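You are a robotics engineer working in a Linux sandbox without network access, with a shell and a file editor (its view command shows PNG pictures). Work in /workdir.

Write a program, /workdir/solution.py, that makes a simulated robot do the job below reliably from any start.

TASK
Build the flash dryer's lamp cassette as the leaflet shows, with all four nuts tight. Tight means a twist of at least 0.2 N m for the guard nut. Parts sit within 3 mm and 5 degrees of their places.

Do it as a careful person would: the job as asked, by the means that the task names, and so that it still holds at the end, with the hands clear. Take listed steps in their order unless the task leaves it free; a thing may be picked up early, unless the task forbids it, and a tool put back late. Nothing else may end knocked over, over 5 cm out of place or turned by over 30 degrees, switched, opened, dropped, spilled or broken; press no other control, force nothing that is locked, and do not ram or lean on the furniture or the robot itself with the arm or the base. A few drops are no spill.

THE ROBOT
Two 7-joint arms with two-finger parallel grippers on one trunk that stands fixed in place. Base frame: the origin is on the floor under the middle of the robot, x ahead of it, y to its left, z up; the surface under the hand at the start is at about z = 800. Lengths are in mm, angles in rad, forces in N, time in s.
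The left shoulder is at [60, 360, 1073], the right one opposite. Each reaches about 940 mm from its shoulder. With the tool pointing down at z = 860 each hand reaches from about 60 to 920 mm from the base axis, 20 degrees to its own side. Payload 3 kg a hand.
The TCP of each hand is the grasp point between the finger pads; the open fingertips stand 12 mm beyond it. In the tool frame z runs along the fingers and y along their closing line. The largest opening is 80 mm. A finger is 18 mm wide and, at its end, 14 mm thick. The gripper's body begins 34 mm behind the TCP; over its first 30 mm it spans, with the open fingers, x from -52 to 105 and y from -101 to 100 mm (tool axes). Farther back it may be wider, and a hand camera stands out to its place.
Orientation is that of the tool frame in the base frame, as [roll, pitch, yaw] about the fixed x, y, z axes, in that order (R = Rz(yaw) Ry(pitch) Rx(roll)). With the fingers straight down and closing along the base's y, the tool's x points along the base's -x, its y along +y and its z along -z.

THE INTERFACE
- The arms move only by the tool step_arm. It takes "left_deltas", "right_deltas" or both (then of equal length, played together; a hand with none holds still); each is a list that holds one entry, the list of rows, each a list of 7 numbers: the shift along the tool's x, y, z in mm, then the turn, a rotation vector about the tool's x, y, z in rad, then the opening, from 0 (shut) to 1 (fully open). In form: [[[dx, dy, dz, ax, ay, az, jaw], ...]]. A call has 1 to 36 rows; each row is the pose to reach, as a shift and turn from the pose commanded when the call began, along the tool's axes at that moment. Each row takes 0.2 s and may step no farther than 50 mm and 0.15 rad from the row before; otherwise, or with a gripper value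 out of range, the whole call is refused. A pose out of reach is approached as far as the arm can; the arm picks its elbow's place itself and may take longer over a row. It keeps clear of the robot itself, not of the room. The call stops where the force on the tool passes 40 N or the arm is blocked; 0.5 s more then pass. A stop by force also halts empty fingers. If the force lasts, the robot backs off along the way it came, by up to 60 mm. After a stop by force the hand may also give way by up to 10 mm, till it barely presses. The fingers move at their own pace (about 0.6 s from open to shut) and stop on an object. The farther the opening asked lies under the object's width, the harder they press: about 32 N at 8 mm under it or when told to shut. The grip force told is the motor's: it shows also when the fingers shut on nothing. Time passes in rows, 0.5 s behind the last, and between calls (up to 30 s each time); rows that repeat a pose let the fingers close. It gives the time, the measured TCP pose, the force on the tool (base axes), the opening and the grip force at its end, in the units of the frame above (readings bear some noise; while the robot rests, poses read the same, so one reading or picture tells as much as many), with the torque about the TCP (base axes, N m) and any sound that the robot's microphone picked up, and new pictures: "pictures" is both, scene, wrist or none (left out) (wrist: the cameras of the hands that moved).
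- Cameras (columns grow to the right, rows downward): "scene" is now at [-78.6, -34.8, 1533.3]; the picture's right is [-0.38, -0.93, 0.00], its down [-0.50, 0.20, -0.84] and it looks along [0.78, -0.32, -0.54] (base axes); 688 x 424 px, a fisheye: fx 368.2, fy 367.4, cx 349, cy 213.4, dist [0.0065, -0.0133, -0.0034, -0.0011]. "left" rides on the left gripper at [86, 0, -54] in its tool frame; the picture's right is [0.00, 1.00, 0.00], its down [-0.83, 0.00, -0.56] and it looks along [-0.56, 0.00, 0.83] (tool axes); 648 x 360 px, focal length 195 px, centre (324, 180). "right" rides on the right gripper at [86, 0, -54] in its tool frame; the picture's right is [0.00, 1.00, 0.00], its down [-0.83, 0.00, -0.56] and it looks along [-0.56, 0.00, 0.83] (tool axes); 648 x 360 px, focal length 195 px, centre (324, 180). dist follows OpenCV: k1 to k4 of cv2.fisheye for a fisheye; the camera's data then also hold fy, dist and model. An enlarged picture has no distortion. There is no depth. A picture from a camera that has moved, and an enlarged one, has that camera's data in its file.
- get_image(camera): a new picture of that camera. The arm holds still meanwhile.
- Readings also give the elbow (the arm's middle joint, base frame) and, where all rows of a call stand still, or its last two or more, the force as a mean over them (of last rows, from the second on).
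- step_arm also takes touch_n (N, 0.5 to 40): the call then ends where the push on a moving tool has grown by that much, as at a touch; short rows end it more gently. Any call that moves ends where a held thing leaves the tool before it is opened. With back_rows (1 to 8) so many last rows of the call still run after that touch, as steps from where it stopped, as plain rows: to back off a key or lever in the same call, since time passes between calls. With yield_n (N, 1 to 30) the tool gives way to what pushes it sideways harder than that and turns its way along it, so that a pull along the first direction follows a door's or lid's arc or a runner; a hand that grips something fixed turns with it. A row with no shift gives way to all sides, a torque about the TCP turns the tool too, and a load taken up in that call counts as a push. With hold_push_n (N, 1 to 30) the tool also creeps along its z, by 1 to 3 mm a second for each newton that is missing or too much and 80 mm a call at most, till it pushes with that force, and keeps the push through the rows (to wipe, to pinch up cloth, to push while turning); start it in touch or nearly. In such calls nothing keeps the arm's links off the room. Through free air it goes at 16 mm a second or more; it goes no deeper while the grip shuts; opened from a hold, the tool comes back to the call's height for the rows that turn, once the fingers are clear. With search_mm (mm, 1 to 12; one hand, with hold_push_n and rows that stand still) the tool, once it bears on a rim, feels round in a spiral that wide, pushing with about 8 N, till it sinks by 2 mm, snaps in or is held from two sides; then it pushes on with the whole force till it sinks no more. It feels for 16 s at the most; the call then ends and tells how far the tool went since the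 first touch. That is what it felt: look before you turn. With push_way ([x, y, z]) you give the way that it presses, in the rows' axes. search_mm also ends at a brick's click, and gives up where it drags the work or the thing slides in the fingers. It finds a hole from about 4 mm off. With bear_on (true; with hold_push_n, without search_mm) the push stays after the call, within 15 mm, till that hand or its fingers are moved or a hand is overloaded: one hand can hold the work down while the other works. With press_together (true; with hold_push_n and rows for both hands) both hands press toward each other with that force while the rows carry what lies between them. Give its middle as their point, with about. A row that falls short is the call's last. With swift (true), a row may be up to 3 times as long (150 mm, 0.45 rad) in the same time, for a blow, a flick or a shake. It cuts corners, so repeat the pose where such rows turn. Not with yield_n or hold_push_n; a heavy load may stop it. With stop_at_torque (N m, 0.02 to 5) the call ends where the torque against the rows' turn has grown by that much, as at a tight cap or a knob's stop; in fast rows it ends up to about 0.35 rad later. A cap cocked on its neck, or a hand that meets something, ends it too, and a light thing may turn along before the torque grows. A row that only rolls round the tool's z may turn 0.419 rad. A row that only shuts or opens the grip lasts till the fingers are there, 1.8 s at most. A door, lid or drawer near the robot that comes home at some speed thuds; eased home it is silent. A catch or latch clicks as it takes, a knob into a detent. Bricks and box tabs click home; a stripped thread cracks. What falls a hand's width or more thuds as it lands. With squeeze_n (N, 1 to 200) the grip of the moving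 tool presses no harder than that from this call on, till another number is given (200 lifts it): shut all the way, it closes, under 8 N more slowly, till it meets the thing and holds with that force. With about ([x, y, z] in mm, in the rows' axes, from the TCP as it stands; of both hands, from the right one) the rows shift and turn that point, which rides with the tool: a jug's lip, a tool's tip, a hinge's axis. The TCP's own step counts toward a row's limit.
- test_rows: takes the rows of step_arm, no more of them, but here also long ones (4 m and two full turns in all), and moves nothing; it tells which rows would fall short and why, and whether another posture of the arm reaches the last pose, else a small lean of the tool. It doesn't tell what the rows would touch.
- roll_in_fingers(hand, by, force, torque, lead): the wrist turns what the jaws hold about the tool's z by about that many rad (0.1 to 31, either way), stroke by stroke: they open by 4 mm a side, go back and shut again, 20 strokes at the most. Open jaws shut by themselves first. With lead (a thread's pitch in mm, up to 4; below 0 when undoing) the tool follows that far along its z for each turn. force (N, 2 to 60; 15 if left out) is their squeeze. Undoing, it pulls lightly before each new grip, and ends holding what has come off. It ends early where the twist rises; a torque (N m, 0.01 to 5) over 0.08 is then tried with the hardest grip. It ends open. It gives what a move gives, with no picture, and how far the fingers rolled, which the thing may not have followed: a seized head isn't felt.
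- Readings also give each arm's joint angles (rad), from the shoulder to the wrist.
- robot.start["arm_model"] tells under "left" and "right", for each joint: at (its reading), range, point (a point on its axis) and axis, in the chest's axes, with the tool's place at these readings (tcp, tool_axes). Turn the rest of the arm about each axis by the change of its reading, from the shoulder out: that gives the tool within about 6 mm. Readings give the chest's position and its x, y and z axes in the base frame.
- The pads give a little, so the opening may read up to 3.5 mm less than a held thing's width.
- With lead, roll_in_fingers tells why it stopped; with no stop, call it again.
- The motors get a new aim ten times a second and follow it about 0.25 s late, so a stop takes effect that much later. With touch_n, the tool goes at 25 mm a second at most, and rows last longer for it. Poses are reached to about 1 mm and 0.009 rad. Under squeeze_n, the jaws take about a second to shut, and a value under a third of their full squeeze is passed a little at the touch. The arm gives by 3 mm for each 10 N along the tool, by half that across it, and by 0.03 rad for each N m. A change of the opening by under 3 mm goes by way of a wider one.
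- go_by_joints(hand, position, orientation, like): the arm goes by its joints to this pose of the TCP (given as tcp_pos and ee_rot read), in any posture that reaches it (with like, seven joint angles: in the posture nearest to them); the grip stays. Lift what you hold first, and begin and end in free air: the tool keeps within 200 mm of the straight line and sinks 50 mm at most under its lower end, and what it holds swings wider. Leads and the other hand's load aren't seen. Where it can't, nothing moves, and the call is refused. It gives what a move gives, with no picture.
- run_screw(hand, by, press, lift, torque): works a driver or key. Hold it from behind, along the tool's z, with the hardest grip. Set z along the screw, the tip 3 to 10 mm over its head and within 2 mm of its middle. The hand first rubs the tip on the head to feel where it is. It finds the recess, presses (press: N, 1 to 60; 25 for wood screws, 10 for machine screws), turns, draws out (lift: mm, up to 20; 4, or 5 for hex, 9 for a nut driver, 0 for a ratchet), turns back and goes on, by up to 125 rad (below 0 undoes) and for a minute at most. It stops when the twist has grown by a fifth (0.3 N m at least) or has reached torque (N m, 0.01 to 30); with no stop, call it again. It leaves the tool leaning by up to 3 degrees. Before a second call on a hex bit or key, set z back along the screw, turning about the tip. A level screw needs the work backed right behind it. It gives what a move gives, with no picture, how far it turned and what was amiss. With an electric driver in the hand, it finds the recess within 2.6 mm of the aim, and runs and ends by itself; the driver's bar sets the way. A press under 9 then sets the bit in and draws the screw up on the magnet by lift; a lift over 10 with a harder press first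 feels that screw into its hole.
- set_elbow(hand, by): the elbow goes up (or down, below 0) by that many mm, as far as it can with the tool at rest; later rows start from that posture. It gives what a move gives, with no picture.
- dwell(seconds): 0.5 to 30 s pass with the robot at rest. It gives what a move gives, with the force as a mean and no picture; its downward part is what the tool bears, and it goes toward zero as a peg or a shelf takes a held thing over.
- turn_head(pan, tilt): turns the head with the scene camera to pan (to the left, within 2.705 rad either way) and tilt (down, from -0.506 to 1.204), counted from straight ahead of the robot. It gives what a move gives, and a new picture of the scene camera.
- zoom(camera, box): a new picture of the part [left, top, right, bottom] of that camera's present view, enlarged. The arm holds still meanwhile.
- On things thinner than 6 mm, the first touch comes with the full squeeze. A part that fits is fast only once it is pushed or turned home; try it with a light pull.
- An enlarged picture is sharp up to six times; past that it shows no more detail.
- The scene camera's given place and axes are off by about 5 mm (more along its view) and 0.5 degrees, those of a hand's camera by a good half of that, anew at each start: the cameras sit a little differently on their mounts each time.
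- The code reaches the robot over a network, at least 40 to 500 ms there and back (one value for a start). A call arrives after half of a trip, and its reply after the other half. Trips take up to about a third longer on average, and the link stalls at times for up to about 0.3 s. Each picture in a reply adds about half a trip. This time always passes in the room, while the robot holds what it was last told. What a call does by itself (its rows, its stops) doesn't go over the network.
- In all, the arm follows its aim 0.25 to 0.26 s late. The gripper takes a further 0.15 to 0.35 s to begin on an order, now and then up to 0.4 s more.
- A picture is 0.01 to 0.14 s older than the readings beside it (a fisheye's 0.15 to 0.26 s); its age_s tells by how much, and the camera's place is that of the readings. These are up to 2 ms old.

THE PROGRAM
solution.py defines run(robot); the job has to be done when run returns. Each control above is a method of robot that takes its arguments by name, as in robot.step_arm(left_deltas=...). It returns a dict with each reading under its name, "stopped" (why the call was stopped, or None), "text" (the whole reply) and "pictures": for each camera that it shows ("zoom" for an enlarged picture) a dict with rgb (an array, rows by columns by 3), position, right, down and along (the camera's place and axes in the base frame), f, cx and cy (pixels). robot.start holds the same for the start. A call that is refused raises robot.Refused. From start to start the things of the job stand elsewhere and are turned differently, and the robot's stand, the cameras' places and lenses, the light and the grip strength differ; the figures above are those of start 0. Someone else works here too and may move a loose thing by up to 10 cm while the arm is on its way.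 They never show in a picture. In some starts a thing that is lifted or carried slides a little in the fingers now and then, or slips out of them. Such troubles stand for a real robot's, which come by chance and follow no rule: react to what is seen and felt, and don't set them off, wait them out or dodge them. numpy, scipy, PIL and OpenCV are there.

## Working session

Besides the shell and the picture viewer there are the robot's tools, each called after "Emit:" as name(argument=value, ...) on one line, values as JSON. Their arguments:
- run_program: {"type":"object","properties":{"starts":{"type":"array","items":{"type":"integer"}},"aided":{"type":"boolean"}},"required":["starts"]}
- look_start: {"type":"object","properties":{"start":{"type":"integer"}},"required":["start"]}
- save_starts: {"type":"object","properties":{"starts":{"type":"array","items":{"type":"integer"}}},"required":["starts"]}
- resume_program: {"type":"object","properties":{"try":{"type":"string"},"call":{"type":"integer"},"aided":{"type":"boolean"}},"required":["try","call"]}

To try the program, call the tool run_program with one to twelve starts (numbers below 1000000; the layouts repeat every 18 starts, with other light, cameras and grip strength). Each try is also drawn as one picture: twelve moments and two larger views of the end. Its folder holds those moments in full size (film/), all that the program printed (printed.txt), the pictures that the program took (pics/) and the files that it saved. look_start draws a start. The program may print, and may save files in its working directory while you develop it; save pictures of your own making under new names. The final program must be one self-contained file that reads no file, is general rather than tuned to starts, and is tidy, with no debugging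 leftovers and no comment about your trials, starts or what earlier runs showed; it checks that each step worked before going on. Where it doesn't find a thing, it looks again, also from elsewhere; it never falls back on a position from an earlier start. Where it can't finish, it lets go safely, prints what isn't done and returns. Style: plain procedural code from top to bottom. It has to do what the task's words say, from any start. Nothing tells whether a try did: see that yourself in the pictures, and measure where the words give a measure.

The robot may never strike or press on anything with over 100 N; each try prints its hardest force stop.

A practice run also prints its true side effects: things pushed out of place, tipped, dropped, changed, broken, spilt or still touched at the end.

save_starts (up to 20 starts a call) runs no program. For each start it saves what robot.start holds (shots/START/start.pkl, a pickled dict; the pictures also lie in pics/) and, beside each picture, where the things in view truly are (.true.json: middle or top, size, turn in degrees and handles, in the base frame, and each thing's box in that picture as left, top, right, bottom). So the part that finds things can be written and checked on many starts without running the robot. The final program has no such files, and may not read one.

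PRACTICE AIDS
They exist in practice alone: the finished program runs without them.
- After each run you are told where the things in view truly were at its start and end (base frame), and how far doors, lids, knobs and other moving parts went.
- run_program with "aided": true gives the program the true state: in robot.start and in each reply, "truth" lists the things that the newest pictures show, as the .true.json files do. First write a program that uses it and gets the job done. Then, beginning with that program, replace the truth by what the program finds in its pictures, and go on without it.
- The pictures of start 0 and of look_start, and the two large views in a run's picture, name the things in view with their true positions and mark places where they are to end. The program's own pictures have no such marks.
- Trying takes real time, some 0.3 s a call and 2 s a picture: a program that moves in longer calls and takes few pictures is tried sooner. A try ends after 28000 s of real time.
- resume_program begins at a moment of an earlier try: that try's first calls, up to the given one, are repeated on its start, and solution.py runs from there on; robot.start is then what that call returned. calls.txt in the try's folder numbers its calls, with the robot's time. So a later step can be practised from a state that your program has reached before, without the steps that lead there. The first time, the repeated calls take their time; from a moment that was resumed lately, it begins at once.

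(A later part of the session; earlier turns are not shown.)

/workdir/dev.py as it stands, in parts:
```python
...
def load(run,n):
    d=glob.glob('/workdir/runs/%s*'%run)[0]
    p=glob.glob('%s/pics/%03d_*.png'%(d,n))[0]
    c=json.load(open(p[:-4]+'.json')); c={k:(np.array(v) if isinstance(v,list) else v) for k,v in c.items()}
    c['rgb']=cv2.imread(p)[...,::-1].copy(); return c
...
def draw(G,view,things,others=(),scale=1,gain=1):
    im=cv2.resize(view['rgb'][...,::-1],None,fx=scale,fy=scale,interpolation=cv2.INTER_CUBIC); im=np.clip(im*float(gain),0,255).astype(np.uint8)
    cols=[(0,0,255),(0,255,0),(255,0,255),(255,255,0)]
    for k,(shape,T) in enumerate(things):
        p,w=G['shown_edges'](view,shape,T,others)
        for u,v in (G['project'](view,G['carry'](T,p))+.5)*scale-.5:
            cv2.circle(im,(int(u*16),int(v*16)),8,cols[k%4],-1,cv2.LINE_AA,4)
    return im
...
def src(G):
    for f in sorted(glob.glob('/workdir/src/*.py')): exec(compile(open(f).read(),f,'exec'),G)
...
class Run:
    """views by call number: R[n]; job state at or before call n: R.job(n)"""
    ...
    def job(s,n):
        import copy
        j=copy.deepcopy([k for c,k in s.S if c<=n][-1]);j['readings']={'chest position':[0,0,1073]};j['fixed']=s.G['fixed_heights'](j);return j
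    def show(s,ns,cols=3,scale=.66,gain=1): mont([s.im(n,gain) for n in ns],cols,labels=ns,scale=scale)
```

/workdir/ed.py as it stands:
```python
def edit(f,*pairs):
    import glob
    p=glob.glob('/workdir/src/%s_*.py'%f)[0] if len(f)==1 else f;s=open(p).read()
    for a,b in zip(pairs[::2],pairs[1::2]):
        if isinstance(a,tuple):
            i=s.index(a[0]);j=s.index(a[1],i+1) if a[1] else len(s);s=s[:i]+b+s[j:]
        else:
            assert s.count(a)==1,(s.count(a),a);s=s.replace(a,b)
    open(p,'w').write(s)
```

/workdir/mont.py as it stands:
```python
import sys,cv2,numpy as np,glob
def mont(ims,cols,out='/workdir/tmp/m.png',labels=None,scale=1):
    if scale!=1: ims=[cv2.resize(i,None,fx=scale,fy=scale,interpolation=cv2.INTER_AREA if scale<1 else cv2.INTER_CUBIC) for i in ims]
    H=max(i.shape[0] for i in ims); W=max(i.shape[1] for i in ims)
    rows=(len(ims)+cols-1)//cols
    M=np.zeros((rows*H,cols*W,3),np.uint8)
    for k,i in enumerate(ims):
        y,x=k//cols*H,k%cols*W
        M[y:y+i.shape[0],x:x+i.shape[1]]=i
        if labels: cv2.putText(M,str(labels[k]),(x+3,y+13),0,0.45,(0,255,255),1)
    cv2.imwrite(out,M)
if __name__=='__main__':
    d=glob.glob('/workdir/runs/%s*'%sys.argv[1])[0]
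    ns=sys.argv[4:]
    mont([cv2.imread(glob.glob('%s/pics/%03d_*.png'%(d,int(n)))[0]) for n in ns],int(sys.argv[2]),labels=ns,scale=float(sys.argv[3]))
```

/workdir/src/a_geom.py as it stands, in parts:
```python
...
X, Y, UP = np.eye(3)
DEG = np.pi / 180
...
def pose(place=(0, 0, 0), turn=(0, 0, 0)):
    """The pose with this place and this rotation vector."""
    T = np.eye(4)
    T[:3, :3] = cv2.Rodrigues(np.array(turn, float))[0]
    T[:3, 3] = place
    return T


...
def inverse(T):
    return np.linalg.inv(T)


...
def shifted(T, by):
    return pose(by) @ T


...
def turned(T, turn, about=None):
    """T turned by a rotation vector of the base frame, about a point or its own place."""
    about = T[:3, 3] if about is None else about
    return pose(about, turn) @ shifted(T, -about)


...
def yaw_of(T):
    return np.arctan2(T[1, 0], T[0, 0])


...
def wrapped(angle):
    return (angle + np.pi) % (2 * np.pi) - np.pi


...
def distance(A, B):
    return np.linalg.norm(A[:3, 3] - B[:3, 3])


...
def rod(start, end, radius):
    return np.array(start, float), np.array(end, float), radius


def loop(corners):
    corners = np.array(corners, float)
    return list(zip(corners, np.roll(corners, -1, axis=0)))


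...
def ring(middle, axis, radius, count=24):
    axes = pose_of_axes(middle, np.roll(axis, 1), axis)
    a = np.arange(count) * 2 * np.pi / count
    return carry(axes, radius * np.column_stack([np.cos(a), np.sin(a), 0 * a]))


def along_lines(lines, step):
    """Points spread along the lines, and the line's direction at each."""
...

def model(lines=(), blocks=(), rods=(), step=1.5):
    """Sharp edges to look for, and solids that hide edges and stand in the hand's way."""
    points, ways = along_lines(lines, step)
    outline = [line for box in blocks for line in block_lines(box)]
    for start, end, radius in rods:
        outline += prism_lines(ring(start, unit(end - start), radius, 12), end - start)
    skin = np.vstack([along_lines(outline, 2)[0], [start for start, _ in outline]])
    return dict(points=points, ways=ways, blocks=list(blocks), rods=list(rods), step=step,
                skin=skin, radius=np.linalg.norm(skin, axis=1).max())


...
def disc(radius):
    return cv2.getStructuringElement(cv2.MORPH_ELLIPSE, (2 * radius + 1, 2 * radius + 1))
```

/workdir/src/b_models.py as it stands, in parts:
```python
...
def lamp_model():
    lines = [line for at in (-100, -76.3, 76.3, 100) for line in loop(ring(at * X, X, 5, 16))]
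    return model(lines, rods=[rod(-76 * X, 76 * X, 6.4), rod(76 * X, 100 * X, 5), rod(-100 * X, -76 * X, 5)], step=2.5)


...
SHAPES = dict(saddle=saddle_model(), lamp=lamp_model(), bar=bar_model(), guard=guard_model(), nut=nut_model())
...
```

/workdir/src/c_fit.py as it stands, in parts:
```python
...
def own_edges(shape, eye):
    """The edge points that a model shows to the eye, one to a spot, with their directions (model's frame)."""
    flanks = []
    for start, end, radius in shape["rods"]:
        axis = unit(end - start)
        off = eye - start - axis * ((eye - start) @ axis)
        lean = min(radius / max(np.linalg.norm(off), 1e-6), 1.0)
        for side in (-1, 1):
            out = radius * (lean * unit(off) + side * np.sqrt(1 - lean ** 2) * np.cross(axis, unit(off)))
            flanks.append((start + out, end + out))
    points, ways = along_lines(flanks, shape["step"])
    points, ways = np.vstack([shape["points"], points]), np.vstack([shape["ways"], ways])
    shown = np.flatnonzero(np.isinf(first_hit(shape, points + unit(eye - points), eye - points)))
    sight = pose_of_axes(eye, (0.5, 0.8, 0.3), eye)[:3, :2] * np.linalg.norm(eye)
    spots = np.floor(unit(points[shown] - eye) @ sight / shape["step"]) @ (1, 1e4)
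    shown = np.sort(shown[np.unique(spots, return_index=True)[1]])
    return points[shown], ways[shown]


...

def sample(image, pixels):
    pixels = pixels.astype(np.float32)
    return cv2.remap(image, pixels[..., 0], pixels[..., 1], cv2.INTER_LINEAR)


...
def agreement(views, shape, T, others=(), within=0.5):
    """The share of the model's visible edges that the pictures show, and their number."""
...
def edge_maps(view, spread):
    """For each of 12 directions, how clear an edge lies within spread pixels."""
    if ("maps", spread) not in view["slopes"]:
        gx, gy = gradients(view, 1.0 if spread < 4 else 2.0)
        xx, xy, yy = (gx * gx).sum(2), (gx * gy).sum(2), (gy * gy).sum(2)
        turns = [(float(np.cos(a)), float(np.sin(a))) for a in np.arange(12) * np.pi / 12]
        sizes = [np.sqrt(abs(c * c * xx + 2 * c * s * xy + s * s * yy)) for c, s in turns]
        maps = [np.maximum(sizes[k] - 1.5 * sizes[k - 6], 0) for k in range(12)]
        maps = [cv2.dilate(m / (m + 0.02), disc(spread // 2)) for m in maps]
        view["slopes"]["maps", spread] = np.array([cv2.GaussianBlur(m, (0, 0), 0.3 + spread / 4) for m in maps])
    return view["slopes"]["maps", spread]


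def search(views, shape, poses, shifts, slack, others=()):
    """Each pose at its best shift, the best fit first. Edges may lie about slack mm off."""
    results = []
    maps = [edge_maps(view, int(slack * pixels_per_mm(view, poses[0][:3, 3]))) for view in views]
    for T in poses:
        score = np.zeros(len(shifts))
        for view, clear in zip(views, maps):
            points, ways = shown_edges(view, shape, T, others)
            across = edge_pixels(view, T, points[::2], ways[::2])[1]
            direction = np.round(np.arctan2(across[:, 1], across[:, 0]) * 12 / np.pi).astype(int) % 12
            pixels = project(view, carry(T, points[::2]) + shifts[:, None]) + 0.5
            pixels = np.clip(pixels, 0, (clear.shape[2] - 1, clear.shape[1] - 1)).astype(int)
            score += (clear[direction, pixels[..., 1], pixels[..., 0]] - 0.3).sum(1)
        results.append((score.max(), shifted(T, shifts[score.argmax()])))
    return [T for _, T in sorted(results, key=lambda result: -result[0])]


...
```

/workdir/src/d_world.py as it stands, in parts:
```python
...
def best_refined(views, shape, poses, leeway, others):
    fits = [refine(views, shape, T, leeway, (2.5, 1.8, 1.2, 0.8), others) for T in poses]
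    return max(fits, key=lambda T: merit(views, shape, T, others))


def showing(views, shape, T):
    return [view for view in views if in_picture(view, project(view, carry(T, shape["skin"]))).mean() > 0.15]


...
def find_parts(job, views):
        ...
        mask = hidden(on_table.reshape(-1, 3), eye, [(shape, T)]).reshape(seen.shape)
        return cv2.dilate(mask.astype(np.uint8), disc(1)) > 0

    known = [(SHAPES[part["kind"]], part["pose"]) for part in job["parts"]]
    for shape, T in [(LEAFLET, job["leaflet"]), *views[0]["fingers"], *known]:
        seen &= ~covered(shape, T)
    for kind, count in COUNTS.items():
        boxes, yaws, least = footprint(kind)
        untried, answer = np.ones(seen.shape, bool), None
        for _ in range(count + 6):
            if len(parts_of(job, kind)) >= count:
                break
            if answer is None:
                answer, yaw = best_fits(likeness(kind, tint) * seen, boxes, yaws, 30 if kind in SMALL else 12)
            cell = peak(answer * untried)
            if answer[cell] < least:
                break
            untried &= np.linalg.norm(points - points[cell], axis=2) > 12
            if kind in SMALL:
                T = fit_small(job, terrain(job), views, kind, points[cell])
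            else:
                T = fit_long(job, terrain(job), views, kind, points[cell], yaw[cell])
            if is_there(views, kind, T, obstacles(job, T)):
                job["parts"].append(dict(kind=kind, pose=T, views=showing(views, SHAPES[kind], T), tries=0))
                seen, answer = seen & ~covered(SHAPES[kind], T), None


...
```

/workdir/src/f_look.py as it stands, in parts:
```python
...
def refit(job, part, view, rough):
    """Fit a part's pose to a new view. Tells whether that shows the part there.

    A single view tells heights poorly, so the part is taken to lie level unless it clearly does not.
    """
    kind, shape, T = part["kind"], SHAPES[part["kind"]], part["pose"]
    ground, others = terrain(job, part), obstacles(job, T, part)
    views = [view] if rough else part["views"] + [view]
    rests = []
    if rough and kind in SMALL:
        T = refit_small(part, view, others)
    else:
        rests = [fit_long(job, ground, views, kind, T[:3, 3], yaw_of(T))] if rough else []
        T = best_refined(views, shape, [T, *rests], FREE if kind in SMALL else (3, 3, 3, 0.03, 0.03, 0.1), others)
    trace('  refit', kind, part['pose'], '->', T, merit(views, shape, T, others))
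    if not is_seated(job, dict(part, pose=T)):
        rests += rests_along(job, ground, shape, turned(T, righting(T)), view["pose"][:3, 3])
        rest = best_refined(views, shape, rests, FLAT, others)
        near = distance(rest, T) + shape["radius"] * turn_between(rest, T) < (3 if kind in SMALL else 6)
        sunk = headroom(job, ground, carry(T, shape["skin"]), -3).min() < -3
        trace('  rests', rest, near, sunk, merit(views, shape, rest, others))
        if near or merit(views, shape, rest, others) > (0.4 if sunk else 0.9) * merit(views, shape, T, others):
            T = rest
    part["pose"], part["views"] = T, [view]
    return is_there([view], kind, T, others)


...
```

```bash
cd /workdir && awk '$1>=324 && $1<=374' runs/017_start16/log.txt | grep -v "travel\|bench\|there?" | cut -c1-170; echo; awk '$1>=448' runs/017_start16/log.txt | grep -v "travel\|bench\|there?\|refit\|rests\|stroke\|torque grew\|grip" | cut -c1-150 | head -64
```

```text
324 622   refit lamp <656.3 -80.8 837.4 y-90.1 t0.0> -> <656.1 -81.1 837.5 y-90.4 t0.1> 44.93
324 622 STATE 8 open; real 1668 cpu 123
326 629   refit lamp <949.1 241.7 806.0 y107.1 t0.0> -> <948.8 242.5 806.9 y107.3 t0.3> -10.06
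326 629   rests <948.6 242.8 806.0 y107.3 t0.0> True False -15.74
328 632   refit lamp <948.6 242.8 806.0 y107.3 t0.0> -> <948.5 243.2 805.6 y107.3 t0.2> -27.76
328 632   rests <948.7 242.9 806.0 y107.3 t0.0> True False -21.54
328 632 FREE lamp <948.7 242.9 806.0 y107.3 t0.0> (-14.32 -4.45 0.00) (left <930.9 279.2 823.7 y17.3 t150.0> <918.4 275.3 820.2 y17.3 t150.0> (-6.68 -2.08 0.00))
331 645     ! step_arm touch 3 
331 645   drag <930.9 279.2 823.7 y17.3 t150.0> <918.4 275.3 820.2 y17.3 t150.0> (0.80 -0.72 0.90)
332 651   dragged (-0.13 -0.55 -1.00) (0.00 -1.80 3.20)
334 653   refit lamp <942.0 240.8 806.0 y107.3 t0.0> -> <946.1 243.3 805.5 y107.5 t0.7> 3.42
334 653   rests <946.3 243.1 806.0 y107.3 t0.0> True False 4.19
334 653 STATE 8 open; real 1694 cpu 126
334 653 FREE lamp <946.3 243.1 806.0 y107.3 t0.0> (-11.46 -3.56 0.00) (left <929.5 279.8 824.0 y17.3 t153.0> <916.8 275.8 820.8 y17.3 t153.0> (-6.68 -2.08 0.00))
337 665     ! step_arm touch 3 
337 665   drag <929.5 279.8 824.0 y17.3 t153.0> <916.8 275.8 820.8 y17.3 t153.0> (-0.38 -0.37 2.31)
338 670   dragged (0.76 -0.74 0.08) (-0.10 0.00 3.10)
340 672   refit lamp <939.7 241.0 806.0 y107.3 t0.0> -> <938.0 240.1 804.6 y109.1 t1.2> 59.95
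340 672   rests <938.6 239.5 806.0 y108.7 t0.0> True False 63.23
340 672 STATE 8 open; real 1711 cpu 128
340 672 PLAN left lamp <938.6 239.5 806.0 y108.7 t0.0> <907.0 324.9 817.1 y106.6 t164.0> 16.00 False 25.89
342 681   refit lamp <938.6 239.5 806.0 y108.7 t0.0> -> <939.4 236.9 802.9 y108.8 t0.7> 34.99
342 681   rests <938.6 239.4 806.0 y108.9 t0.0> True True 15.80
344 684   refit lamp <938.6 239.4 806.0 y108.9 t0.0> -> <939.0 238.2 804.5 y108.8 t0.2> 56.13
344 684   rests <938.6 239.2 806.0 y108.8 t0.0> True False 50.80
344 684  replan (<907.0 324.5 817.1 y106.6 t164.0> <-87.6 0.0 27.0 y180.0 t170.0> 16.00 False 25.89)
346 690     ! step_arm touch 5 
346 690   at part (-0.76 -0.54 0.93) (0.00 -0.40 0.30)
348 692   holding 8.40 25.00 (0.40 0.50 0.00)
348 692  put False <605.3 194.2 818.0 y-90.0 t0.0> 6.94
351 696   grip <-87.2 0.0 28.3 y180.0 t170.0> -> <-87.9 -0.5 28.2 y-179.7 t170.3> <-94.2 -0.0 32.2 y180.0 t171.3> 7.50 10.00
352 700   aside (0.79 -0.35 -1.14)
355 704   refit lamp <604.9 194.2 818.0 y-90.0 t0.0> -> <608.7 199.6 817.5 y-90.6 t0.2> 40.82
355 704   rests <608.7 200.6 818.0 y-90.5 t0.0> True False 44.89
355 704 STATE 8 open; real 1746 cpu 129
355 704 PLAN left lamp <608.7 200.6 818.0 y-90.5 t0.0> <608.7 200.6 825.0 y89.5 t180.0> 27.00 True 4.56
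357 707   refit lamp <608.7 200.6 818.0 y-90.5 t0.0> -> <608.9 200.8 813.7 y-90.4 t0.3> 36.99
357 707   rests <609.0 202.6 818.0 y-90.2 t0.0> True True 29.85
359 711   refit lamp <609.0 202.6 818.0 y-90.2 t0.0> -> <608.7 203.4 811.9 y-90.4 t0.7> 49.87
359 711   rests <608.8 207.4 818.0 y-90.4 t0.0> False True 63.95
359 711  replan (<608.8 207.4 825.0 y89.6 t180.0> <-0.0 0.0 7.0 y180.0 t180.0> 27.00 True 4.56)
361 715   at part (-0.70 0.08 0.29) (-0.10 -0.30 0.10)
363 719   holding 12.20 19.60 (0.10 1.00 -0.10)
363 719  put True <617.9 -80.7 837.4 y-90.1 t0.0> 0.00
366 723   grip <0.0 0.0 7.5 y180.0 t180.0> -> <0.0 0.0 8.9 y-179.8 t179.9> <-6.1 -0.1 12.2 y-179.7 t177.3> 40.18 67.16
369 726   grip <-6.1 -0.1 12.2 y-179.7 t177.3> -> <-6.7 0.0 10.0 y-179.9 t179.6> <-6.5 -0.2 13.9 y-179.6 t176.0> 65.36 50.09
371 731     ! step_arm touch 4 
371 731   short (-0.36 0.10 -0.83) (-0.50 -0.30 -0.40)
371 731   short (-0.36 0.10 -0.83) (-0.50 -0.30 -0.40)
374 734   refit lamp <618.6 -80.7 837.4 y-90.1 t0.0> -> <618.1 -80.8 837.1 y-90.3 t0.2> 40.95
374 734 STATE 7 open; real 1787 cpu 131

448 857   short (0.06 -0.21 -2.62) (0.20 0.30 -2.20)
448 857   short (0.06 -0.21 -2.62) (0.20 0.30 -2.20)
451 861 STATE 4 open; real 1951 cpu 136
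460 868 STATE 4 open; real 1969 cpu 137
460 868 PLAN left nut <532.3 -205.8 820.1 y-0.3 t3.1> <531.9 -205.9 826.5 y59.8 t176.9> 40.00 True 0.59
464 884  replan (<532.9 -206.2 826.1 y62.6 t180.0> <-0.0 0.0 6.5 y180.0 t180.0> 40.00 True 0.10)
466 889   at part (0.53 -0.37 -0.43) (0.10 -0.10 -0.60)
468 892   holding 26.10 42.50 (-0.50 0.10 -0.40)
468 892  put True <763.5 7.4 869.6 y-9.9 t0.0> 0.07
476 905     ! step_arm touch 2 
476 905   nut off (-0.09 0.20 6.36) (0.20 0.50 -0.10)
477 908   nut off (-0.56 0.03 4.81) (8.40 -0.80 3.80)
478 910     ! step_arm touch 2 
479 911     ! step_arm touch 2 
479 911   pull (-0.10 0.10 0.00) (5.10 -1.90 0.10)
482 915 STATE 3 open; real 2030 cpu 139
482 915 PLAN left nut <497.3 21.1 807.8 y0.5 t1.8> <497.3 20.9 814.3 y170.5 t178.2> 40.00 True 0.02
486 925  replan (<496.6 21.0 814.1 y170.8 t180.0> <-0.0 0.0 6.5 y180.0 t180.0> 40.00 True 0.02)
488 930   at part (-0.51 0.42 1.17) (-0.50 -0.50 0.10)
490 933   holding 26.20 41.50 (-0.30 -0.10 -0.70)
490 933  put True <587.4 -168.2 869.6 y-29.9 t0.0> 0.00
498 944     ! step_arm touch 2 
498 944   nut off (-0.02 0.11 5.55) (1.20 0.20 -0.30)
499 948   nut off (-1.04 0.41 5.13) (6.80 -1.60 2.20)
500 949     ! step_arm touch 2 
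501 950     ! step_arm touch 2 
501 950   pull (-0.20 0.00 0.00) (0.80 -0.30 -1.40)
504 954 STATE 2 open; real 2082 cpu 140
504 954 PLAN right nut <564.2 -491.0 808.0 y0.1 t2.5> <563.9 -490.8 814.5 y-110.0 t177.5> 40.00 True 0.51
510 971  replan (<565.9 -492.2 814.1 y-107.2 t180.0> <-0.0 0.0 6.5 y180.0 t180.0> 40.00 True 0.02)
512 976   at part (0.24 0.30 -0.03) (-0.60 0.00 1.00)
514 980   holding 26.00 41.70 (0.20 0.30 -1.70)
514 980  put True <762.9 -168.4 869.6 y120.1 t0.0> 0.00
522 992     ! step_arm touch 2 
522 992   nut off (0.25 0.93 5.56) (-0.80 0.10 -0.50)
523 996   nut off (0.19 0.85 5.15) (-5.20 3.00 2.70)
524 997     ! step_arm touch 3 
525 999     ! step_arm touch 2 
525 999   pull (0.10 -0.10 0.00) (-4.10 2.80 -0.60)
528 1002 STATE 1 open; real 2145 cpu 142
528 1002 PLAN right nut <491.7 -360.2 812.7 y-91.9 t90.9> <483.0 -359.9 817.7 y178.1 t129.1> 40.00 True 8.08
532 1013  replan (<484.1 -361.6 817.8 y178.8 t130.0> <-1.6 0.0 9.9 y180.0 t140.0> 40.00 True 7.98)
534 1019   at part (0.35 -0.29 1.53) (-0.60 0.00 -0.90)
536 1022   holding 24.40 42.00 (0.00 -0.70 -0.40)
536 1022  put True <585.7 6.4 869.6 y-169.9 t0.0> 3.93
545 1039     ! step_arm touch 2 
545 1039   nut off (-0.53 0.60 5.23) (-0.20 0.40 0.40)
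546 1043   nut off (0.05 0.39 4.95) (-5.30 -0.40 3.50)
547 1044     ! step_arm touch 2 
548 1046     ! step_arm touch 2 
548 1046   pull (0.10 -0.30 0.00) (-4.40 0.40 -1.10)
551 1050 STATE 0 open; real 2208 cpu 145
551 1050 TIGHTEN right <587.4 7.8 882.3 y40.0 t180.0> 5.06
629 1213 STATE 0 open; real 2451 cpu 145
629 1213 TIGHTEN right <587.2 7.9 876.4 y40.0 t180.0> 5.06
707 1340 STATE 0 open; real 2659 cpu 146
707 1340 TIGHTEN right <587.2 7.9 876.1 y40.0 t180.0> 5.06
785 1470 STATE 0 open; real 2833 cpu 147
785 1470 TIGHTEN right <587.1 7.8 876.1 y40.0 t180.0> 5.06
863 1602 STATE 0 open; real 3014 cpu 147
863 1602 TIGHTEN right <586.9 7.9 876.1 y40.0 t180.0> 5.06
941 1736 STATE 0 open; real 3196 cpu 148
941 1736 TIGHTEN right <587.0 7.3 876.1 y40.0 t180.0> 5.06
1019 1869 STATE 0 open; real 3373 cpu 148
```

```bash
cd /workdir && awk '$1>=445' runs/017_start2/log.txt | grep -v "travel\|bench\|there?\|refit\|rests\|stroke\|torque grew\|grip" | cut -c1-190 | head -75;  cat > t20.py <<'E'
from dev import *
src(globals());G=globals()
R=Run(G,'017_start16');print([n for n in R.V if 325<n<372]);R.show([n for n in R.V if 325<n<372 and R.V[n]['camera']!='scene'][:12],4,.5)
E
python3 t20.py
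```

```text
447 855 STATE 4 open; real 1949 cpu 129
456 863 STATE 4 open; real 1965 cpu 129
456 863 PLAN left nut <586.1 -128.3 819.8 y-0.0 t2.6> <581.4 -124.6 828.6 y139.5 t157.6> 40.00 True 4.50
460 880  replan (<580.9 -124.7 828.4 y141.4 t160.0> <-2.1 0.0 10.3 y180.0 t160.0> 40.00 True 3.89)
462 884   at part (0.48 -0.04 0.16) (1.20 -0.10 0.40)
464 888   holding 26.10 27.80 (0.00 0.00 -0.20)
464 888  put True <813.6 8.2 869.5 y30.2 t0.0> 1.64
472 901     ! step_arm touch 2 
472 901   nut off (0.34 -0.02 6.08) (-0.70 0.30 -0.90)
473 905   nut off (-0.96 -0.79 5.90) (-5.50 0.10 4.20)
474 907     ! step_arm touch 3 
475 908     ! step_arm touch 2 
475 908   pull (0.30 -0.30 0.00) (-0.20 -0.50 0.10)
478 912 STATE 3 open; real 2029 cpu 132
478 912 PLAN right nut <634.8 -434.7 819.8 y0.2 t2.8> <634.5 -434.6 826.3 y-139.8 t177.2> 40.00 True 0.51
484 930  replan (<634.2 -435.9 826.0 y-141.6 t180.0> <-0.0 0.0 6.5 y180.0 t180.0> 40.00 True 0.02)
486 935   at part (0.64 0.08 -0.95) (-0.20 0.40 0.30)
488 938   holding 24.70 28.50 (0.30 0.10 -0.80)
488 938  put True <638.6 -168.6 869.4 y120.2 t0.0> 0.00
496 951     ! step_arm touch 2 
496 951   nut off (-0.66 0.33 5.73) (0.00 -0.90 -0.10)
497 954   nut off (-1.08 0.45 5.36) (-4.10 1.40 1.00)
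498 955     ! step_arm touch 2 
499 957     ! step_arm touch 2 
499 957   pull (0.10 -0.30 0.00) (-4.10 0.00 1.00)
502 960 STATE 2 open; real 2093 cpu 134
502 960 PLAN right nut <602.0 -498.6 807.9 y0.0 t3.0> <601.7 -498.5 814.3 y-120.0 t177.0> 40.00 True 0.02
506 968  replan (<601.0 -499.9 814.0 y-117.3 t180.0> <-0.0 0.0 6.5 y180.0 t180.0> 40.00 True 0.02)
508 974   at part (0.38 -0.52 0.44) (-0.70 0.50 0.80)
510 977   holding 26.20 28.10 (-0.50 0.30 0.70)
510 977  put True <814.3 -168.7 869.5 y120.2 t0.0> 0.00
518 990     ! step_arm touch 2 
518 990   nut off (0.37 -0.19 6.49) (1.40 1.40 -0.10)
519 993   nut off (-0.93 0.41 5.88) (-6.10 1.60 2.00)
520 995     ! step_arm touch 3 
521 996     ! step_arm touch 2 
521 996   pull (0.00 -0.10 0.00) (-4.90 0.90 2.00)
524 1001 STATE 1 open; real 2154 cpu 135
524 1001 PLAN right nut <544.2 -237.8 812.5 y-89.7 t91.0> <535.9 -237.8 818.0 y-179.6 t134.0> 40.00 True 8.78
527 1009     ! step_arm right hand out of reach, approached as far as the arm can: row 3 (row 3: joint 6 at its end (1 is at the shoulder); short by 25.0 mm and 0.0 rad)
528 1009  replan (<534.5 -237.7 817.6 y178.3 t130.0> <-1.6 0.0 9.9 y180.0 t140.0> 40.00 True 8.28)
529 1012     ! step_arm right hand out of reach, approached as far as the arm can: row 1 (row 1: joint 6 at its end (1 is at the shoulder); short by 4.0 mm and 0.0 rad)
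530 1013     ! step_arm right hand out of reach, approached as far as the arm can: row 1 (row 1: joint 6 at its end (1 is at the shoulder); short by 3.0 mm and 0.0 rad)
530 1013   at part (2.06 1.74 97.40) (-0.40 -0.30 0.20)
531 1015 STATE 1 open; real 2168 cpu 137
540 1024 STATE 1 open; real 2187 cpu 138
540 1024 PLAN left nut <543.2 -238.0 812.5 y-91.7 t90.0> <534.5 -237.7 817.6 y-1.7 t130.0> 40.00 True 10.46
545 1045  replan (<535.0 -238.3 817.6 y0.4 t130.0> <1.6 0.0 9.9 y180.0 t140.0> 40.00 True 9.96)
547 1051   at part (0.96 -0.50 -1.80) (-0.30 -0.80 -0.60)
549 1054   holding 24.60 27.60 (0.60 0.50 -0.40)
549 1054  put False <655.1 93.2 821.6 y-60.0 t15.0> 7.07
553 1066     ! step_arm touch 9 
553 1066   aside (-1.66 -0.21 -0.04)
556 1070 STATE 1 open; real 2230 cpu 141
556 1070 PLAN left nut <651.3 98.4 819.5 y-60.2 t0.0> <651.3 98.4 826.0 y109.8 t180.0> 40.00 True 2.00
560 1078  replan (<651.6 98.1 826.0 y108.4 t180.0> <-0.0 0.0 6.5 y180.0 t180.0> 40.00 True 2.01)
562 1083   at part (0.46 0.94 0.45) (-0.60 0.10 0.20)
564 1086   holding 25.80 27.70 (-0.70 -0.50 -0.90)
564 1086  put True <636.3 8.3 869.4 y-19.7 t0.0> 0.00
572 1098     ! step_arm touch 2 
572 1098   nut off (1.02 -0.57 5.92) (0.20 -0.30 -0.10)
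573 1101   nut off (-0.91 0.04 5.53) (8.60 -3.10 0.80)
574 1103     ! step_arm touch 2 
575 1104     ! step_arm touch 2 
575 1104   pull (-0.70 0.20 -0.10) (2.30 -1.20 -1.50)
578 1108 STATE 0 open; real 2281 cpu 143
578 1108 TIGHTEN left <637.2 7.2 882.1 y-110.0 t180.0> 5.06
656 1284 STATE 0 open; real 2570 cpu 144
656 1284 TIGHTEN left <637.1 7.7 876.0 y-110.0 t180.0> 5.06
734 1448 STATE 0 open; real 2798 cpu 144
734 1448 TIGHTEN left <637.7 7.5 876.0 y-110.0 t180.0> 5.06
781 1552 STATE 0 open; real 2946 cpu 145
781 1552 TIGHTEN right <814.6 -167.6 882.2 y20.0 t180.0> 5.06
861 1725 STATE 0 open; real 3168 cpu 146
861 1725 TIGHTEN right <813.6 -168.5 876.1 y20.0 t180.0> 5.06
[326, 328, 334, 340, 342, 344, 350, 351, 355, 357, 359, 365, 366, 368, 369]
```

View /workdir/tmp/m.png

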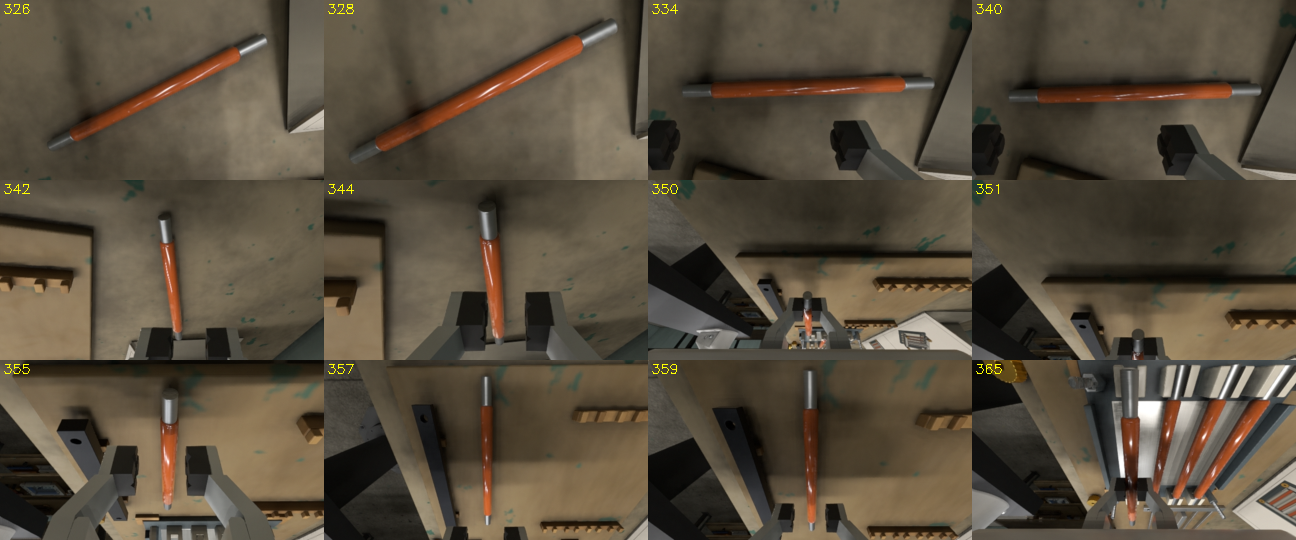

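```bash
cd /workdir
cat > t20.py <<'E'
from dev import *
src(globals());G=globals()
st=pickle.load(open('shots/0/start.pkl','rb'))
am=st['arm_model']['right'];print([j['range'] for j in (am['joints'] if 'joints' in am else am)])
R=Run(G,'017_start16');L=SHAPES['lamp']
print(R[326]['rgb'].shape,R[33]['rgb'].shape)
ims=[draw(G,R[328],[(L,pose((948.7,242.9,806),107.3*DEG*UP))],scale=1.5),
 cv2.rotate(draw(G,R[359],[(L,pose((608.8,207.4,818),-90.4*DEG*UP)),(L,pose((608.8,200.6,818),-90.4*DEG*UP))],scale=4)[:,1150:1450],0),
 cv2.rotate(draw(G,R[344],[(L,pose((938.6,239.2,806),108.8*DEG*UP))],scale=4)[:,1100:1500],0)]
cv2.imwrite('tmp/m.png',np.vstack([cv2.copyMakeBorder(i,0,0,0,1440-i.shape[1],0) for i in ims]))
E
python3 t20.py
```

```text
Traceback (most recent call last):
  File "/workdir/t20.py", line 4, in <module>
    am=st['arm_model']['right'];print([j['range'] for j in (am['joints'] if 'joints' in am else am)])
                                       ~^^^^^^^^^
TypeError: string indices must be integers, not 'str'
```

View /workdir/tmp/m.png

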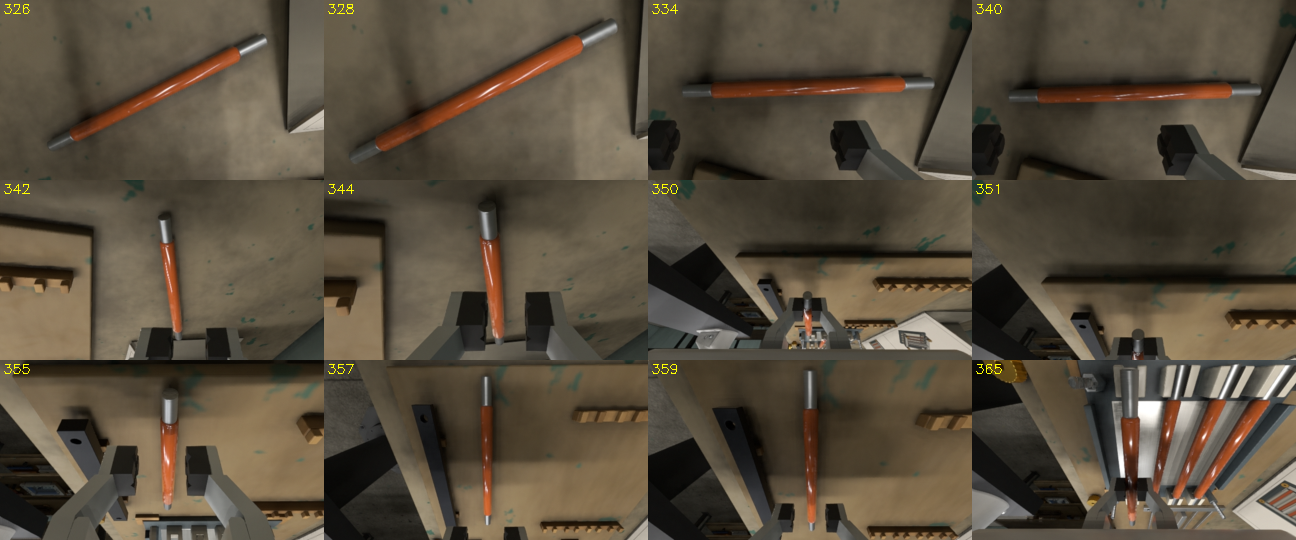

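```bash
cd /workdir && sed -i "s/^am=.*/print(st['arm_model']['right'])/" t20.py && python3 t20.py
```

```text
{'at': [0.33632, -0.17139, 0.09372, 2.09474, 0.0171, 1.21754, 0.42289], 'range': [[-2.86234, 2.86234], [-1.72788, 1.72788], [-2.86234, 2.86234], [0.10472, 3.03687], [-2.86234, 2.86234], [-0.57596, 3.12414], [-3.64774, 2.07694]], 'point': [[60.0, -360.0, 0.0], [60.0, -360.0, 0.0], [9.1, -377.8, 311.4], [83.0, -343.8, 325.4], [437.0, -182.9, 269.9], [437.0, -182.9, 269.9], [517.2, -146.8, 162.9]], 'axis': [[0.0, 0.0, 1.0], [-0.33, 0.944, 0.0], [-0.161, -0.0563, 0.9854], [-0.4157, 0.9094, -0.016], [0.8556, 0.3851, -0.3459], [-0.4104, 0.9119, 0.0], [0.0001, 0.0001, -1.0]], 'slides': [False, False, False, False, False, False, False], 'tcp': [517.2, -146.8, 62.9], 'tool_axes': [[-1.0, 0.0, -0.0001], [0.0, 1.0, 0.0001], [0.0001, 0.0001, -1.0]]}
(360, 648, 3) (688, 688, 3)
```

View /workdir/tmp/m.png

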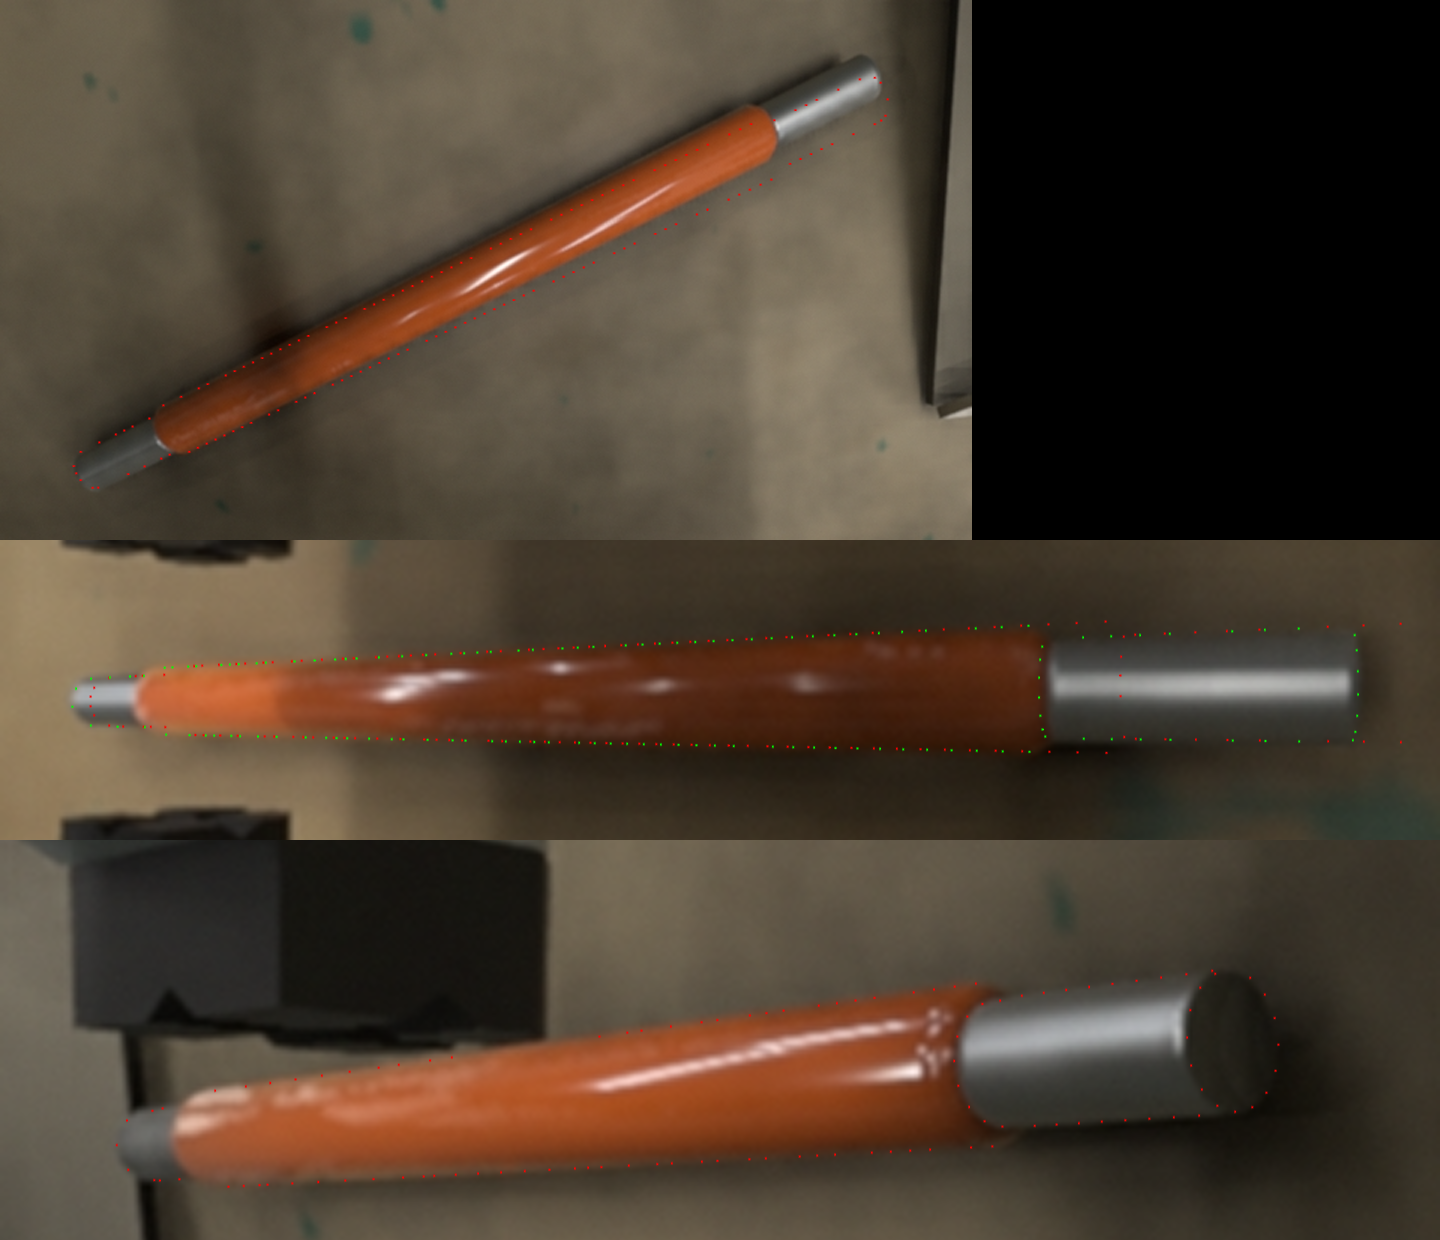

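```bash
cd /workdir && python3 - <<'E'
from ed import edit
edit('a','def model(lines=(), blocks=(), rods=(), step=1.5):','def model(lines=(), blocks=(), rods=(), step=1.5, flank_step=None):',
'''step=step,
                skin=skin,''','''step=step,
                flank_step=flank_step or step, skin=skin,''')
edit('c','along_lines(flanks, shape["step"])','along_lines(flanks, shape["flank_step"])',
'''        maps = [cv2.dilate(m / (m + 0.02), disc(spread // 2)) for m in maps]
''','''        maps = [cv2.dilate((255 * m / (m + 0.02)).astype(np.uint8), disc(spread // 2)) for m in maps]
''','pixels[..., 0]] - 0.3).sum(1)','pixels[..., 0]] / 255 - 0.3).sum(1)',
'how clear an edge lies within spread pixels.','how clear an edge (0 to 255) lies within spread pixels.',
'''def sample(image''','''def to_keep(views):
    """Copies of views without the bulky slopes that were worked out for them."""
    return [dict(view, slopes={}) for view in views]


def sample(image''')
edit('d','''                job["parts"].append(dict(kind=kind, pose=T, views=showing(views, SHAPES[kind], T), tries=0))''',
'''                job["parts"].append(dict(kind=kind, pose=T, views=to_keep(showing(views, SHAPES[kind], T)), tries=0))''',
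'''        untried, answer = np.ones(seen.shape, bool), None
''','''        untried, answer, views = np.ones(seen.shape, bool), None, to_keep(views)
''')
edit('f','part["views"] = T, [view]','part["views"] = T, to_keep([view])')
E
cat > t21.py <<'E'
from dev import *
import re,sys,os
src(globals());G=globals();tr=trace
def trace(*a):pass
cases=[]
for d in sorted(glob.glob('runs/01[67]_*')):
    try:R=Run(G,d[5:])
    except Exception as e: continue
    for l in open(d+'/log.txt'):
        m=re.match(r'(\d+) \d+ +refit lamp <(\S+) (\S+) (\S+) y(\S+) t',l)
        if m and int(m[1]) in R.V and R.V[int(m[1])]['truth']:
            n=int(m[1]);T=pose([float(m[i]) for i in (2,3,4)],float(m[5])*DEG*UP)
            ls=[t for t in R.V[n]['truth'] if t['name']=='quartz lamp']
            if not ls: continue
            t=min(ls,key=lambda t:np.linalg.norm(t['centre']-T[:3,3]))
            if np.linalg.norm(t['centre']-T[:3,3])<15 and t['centre'][2]<835: cases.append((R,n,T,t))
print(len(cases))
def lm(r,rc,step,fs,g):
    lines=[line for at,q in ((100,rc),(76.3,rc),(g,r-.2)) if at for s in (-1,1) for line in loop(ring(s*at*X,X,q,int(32/step)))]
    return model(lines,rods=[rod(-75.5*X,75.5*X,r),rod(75.5*X,100*X,rc),rod(-100*X,-75.5*X,rc)],step=step,flank_step=fs)
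if __name__=='__main__':
  V=[(R[n],t) for R,n,T,t in cases[::2]]
  for par in [(6.4,5,2.5,2.5,0),(6.2,5,2.5,2.5,0),(6.2,4.85,2.5,2.5,0),(6.2,4.9,1,3,0),(6.2,4.9,1,3,75.3),(6.2,4.9,1,3,74.5),(6.3,4.9,1,3,75.3),(6.1,4.9,1,3,75.3)]:
    S=lm(*par);E=[]
    for v,t in V:
        T0=pose(t['centre'],t['yaw']*DEG*UP);T=best_refined([v],S,[T0],(3,3,3,.03,.03,.1),())
        E.append([*(inverse(T0)@T)[:3,3],*agreement([v],S,T,(),.6)])
    E=np.array(E);tr(par,E.mean(0),E.std(0))
E
python3 t21.py
```

```text
87
(6.40 5 2.50 2.50 0) (0.06 -0.21 -1.79 0.84 132.50) (0.75 0.77 1.37 0.07 13.51)
(6.20 5 2.50 2.50 0) (-0.02 -0.15 -0.62 0.84 132.34) (0.56 0.37 1.70 0.06 14.08)
(6.20 4.85 2.50 2.50 0) (-0.08 -0.14 -0.41 0.84 131.25) (0.51 0.36 1.79 0.06 14.11)
(6.20 4.90 1 3 0) (-0.13 -0.15 -0.45 0.82 156.93) (0.53 0.36 1.35 0.07 13.85)
(6.20 4.90 1 3 75.30) (-0.16 -0.16 -0.51 0.76 181.48) (0.54 0.35 1.29 0.08 15.38)
(6.20 4.90 1 3 74.50) (-0.18 -0.14 -0.23 0.75 180.25) (0.54 0.34 1.15 0.07 15.55)
(6.30 4.90 1 3 75.30) (-0.13 -0.14 -0.98 0.76 181.23) (0.60 0.36 1.16 0.08 15.17)
(6.10 4.90 1 3 75.30) (-0.18 -0.18 -0.14 0.74 181.86) (0.51 0.35 1.45 0.08 15.65)
```

```bash
cd /workdir && cat > t22.py <<'E'
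exec(open('t21.py').read().split("if __name__")[0])
import time
pars=eval(sys.argv[1])
for par in pars:
    SHAPES['lamp']=lm(*par);rng=np.random.default_rng(0);E=[];t0=time.time()
    for (R,n,T,t),(R2,n2,_,t2) in zip(cases,cases[1:]):
        if n2!=n+2: continue
        job=R.job(n);T0=pose(t['centre'],t['yaw']*DEG*UP)
        job['parts']=[p for p in job['parts'] if p['kind']!='lamp' or distance(p['pose'],T0)>20]
        P=turned(shifted(T,rng.normal(0,2,3)*(1,1,0)),rng.normal(0,1)*DEG*UP)
        part=dict(kind='lamp',pose=P,views=[]);job['parts'].append(part)
        ok=refit(job,part,R[n],True),refit(job,part,R[n2],False)
        e=[*(inverse(T0)@part['pose'])[:3,3],wrapped(2*(yaw_of(part['pose'])-yaw_of(T0)))/2/DEG];E.append(e)
        if max(map(abs,e))>1.3 or not all(ok): tr('  ',R.d[-12:],n,e,ok)
    E=np.array(E);tr(par,len(E),E.mean(0),E.std(0),time.time()-t0)
E
export OPENBLAS_NUM_THREADS=1; python3 t22.py "[(6.4,5,2.5,2.5,0),(6.2,4.9,1,3,0)]" > tmp/a.txt & python3 t22.py "[(6.2,4.9,1,3,74.5),(6.2,4.9,1,4,0)]" > tmp/b.txt; wait; cat tmp/a.txt tmp/b.txt
```

```text
87
   s/016_start0 373 (21.11 12.14 6.16 0.17) (False False)
   /016_start11 249 (-1.92 -2.01 0.13 1.84) (True True)
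   /017_start16 326 (-0.54 1.68 0.01 -1.74) (True True)
   /017_start16 357 (4.60 0.08 -0.99 -0.37) (True True)
(6.40 5 2.50 2.50 0) 45 (0.32 0.15 -0.17 -0.07) (3.26 1.87 1.03 0.44) 24.60
   /016_start11 249 (-0.19 -1.89 -0.07 1.74) (True True)
   s/017_start2 324 (1.59 -0.27 -0.89 0.17) (True True)
   s/017_start2 343 (0.29 0.19 -1.37 -0.19) (True True)
(6.20 4.90 1 3 0) 45 (-0.08 -0.21 -0.50 -0.05) (0.52 0.41 0.41 0.35) 22.74
87
   s/016_start0 373 (2.35 0.21 -0.04 -0.06) (True True)
   /016_start11 249 (-0.12 -1.92 -0.07 1.74) (True True)
   s/017_start2 343 (-0.29 0.20 -1.37 -0.20) (True True)
(6.20 4.90 1 3 74.50) 45 (-0.08 -0.21 -0.50 -0.05) (0.55 0.41 0.41 0.35) 24.71
   /016_start11 249 (-0.17 -1.89 -0.07 1.80) (True True)
   s/017_start2 324 (1.66 -0.27 -0.89 0.14) (True True)
   s/017_start2 343 (0.27 0.20 -1.37 -0.19) (True True)
(6.20 4.90 1 4 0) 45 (-0.09 -0.21 -0.50 -0.04) (0.53 0.41 0.41 0.36) 21.92
```

```bash
cd /workdir && python3 - <<'E'
from ed import edit
edit('b',('def lamp_model','def bar_model'),'''def lamp_model():
    """The ends get more points than the flanks, since they alone tell the place along the lamp."""
    lines = [line for at in (-100, -76.3, 76.3, 100) for line in loop(ring(at * X, X, 4.9, 32))]
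    rods = [rod(-75.5 * X, 75.5 * X, 6.2), rod(75.5 * X, 100 * X, 4.9), rod(-100 * X, -75.5 * X, 4.9)]
    return model(lines, rods=rods, step=1, flank_step=3)


''')
E
cat > t20.py <<'E'
exec(open('t21.py').read().split("if __name__")[0])
ims=[]
for R,n,T,t in cases:
    if (R.d[-7:],n) in (('start11',249),('start11',251),('_start2',324),('_start2',326)):
        job=R.job(n);T0=pose(t['centre'],t['yaw']*DEG*UP);job['parts']=[];part=dict(kind='lamp',pose=T,views=[]);refit(job,part,R[n],True);tr(n,T,T0,part['pose'])
        ims.append(draw(G,R[n],[(SHAPES['lamp'],part['pose']),(SHAPES['lamp'],T0)]))
mont(ims,2)
E
python3 t20.py
```

```text
87
249 <829.5 280.2 829.1 y90.1 t0.0> <830.0 280.0 829.0 y-90.0 t0.0> <829.8 280.0 828.9 y90.1 t0.0>
251 <829.9 282.0 829.1 y90.0 t0.0> <830.0 280.0 829.0 y-90.0 t0.0> <829.7 280.1 828.9 y90.0 t0.0>
324 <879.5 179.9 828.3 y90.1 t0.0> <880.0 180.0 829.0 y-90.0 t0.0> <879.8 180.1 828.1 y90.1 t0.0>
326 <879.8 179.8 828.3 y90.1 t0.0> <880.0 180.0 829.0 y-90.0 t0.0> <879.7 180.1 828.1 y90.1 t0.0>
```

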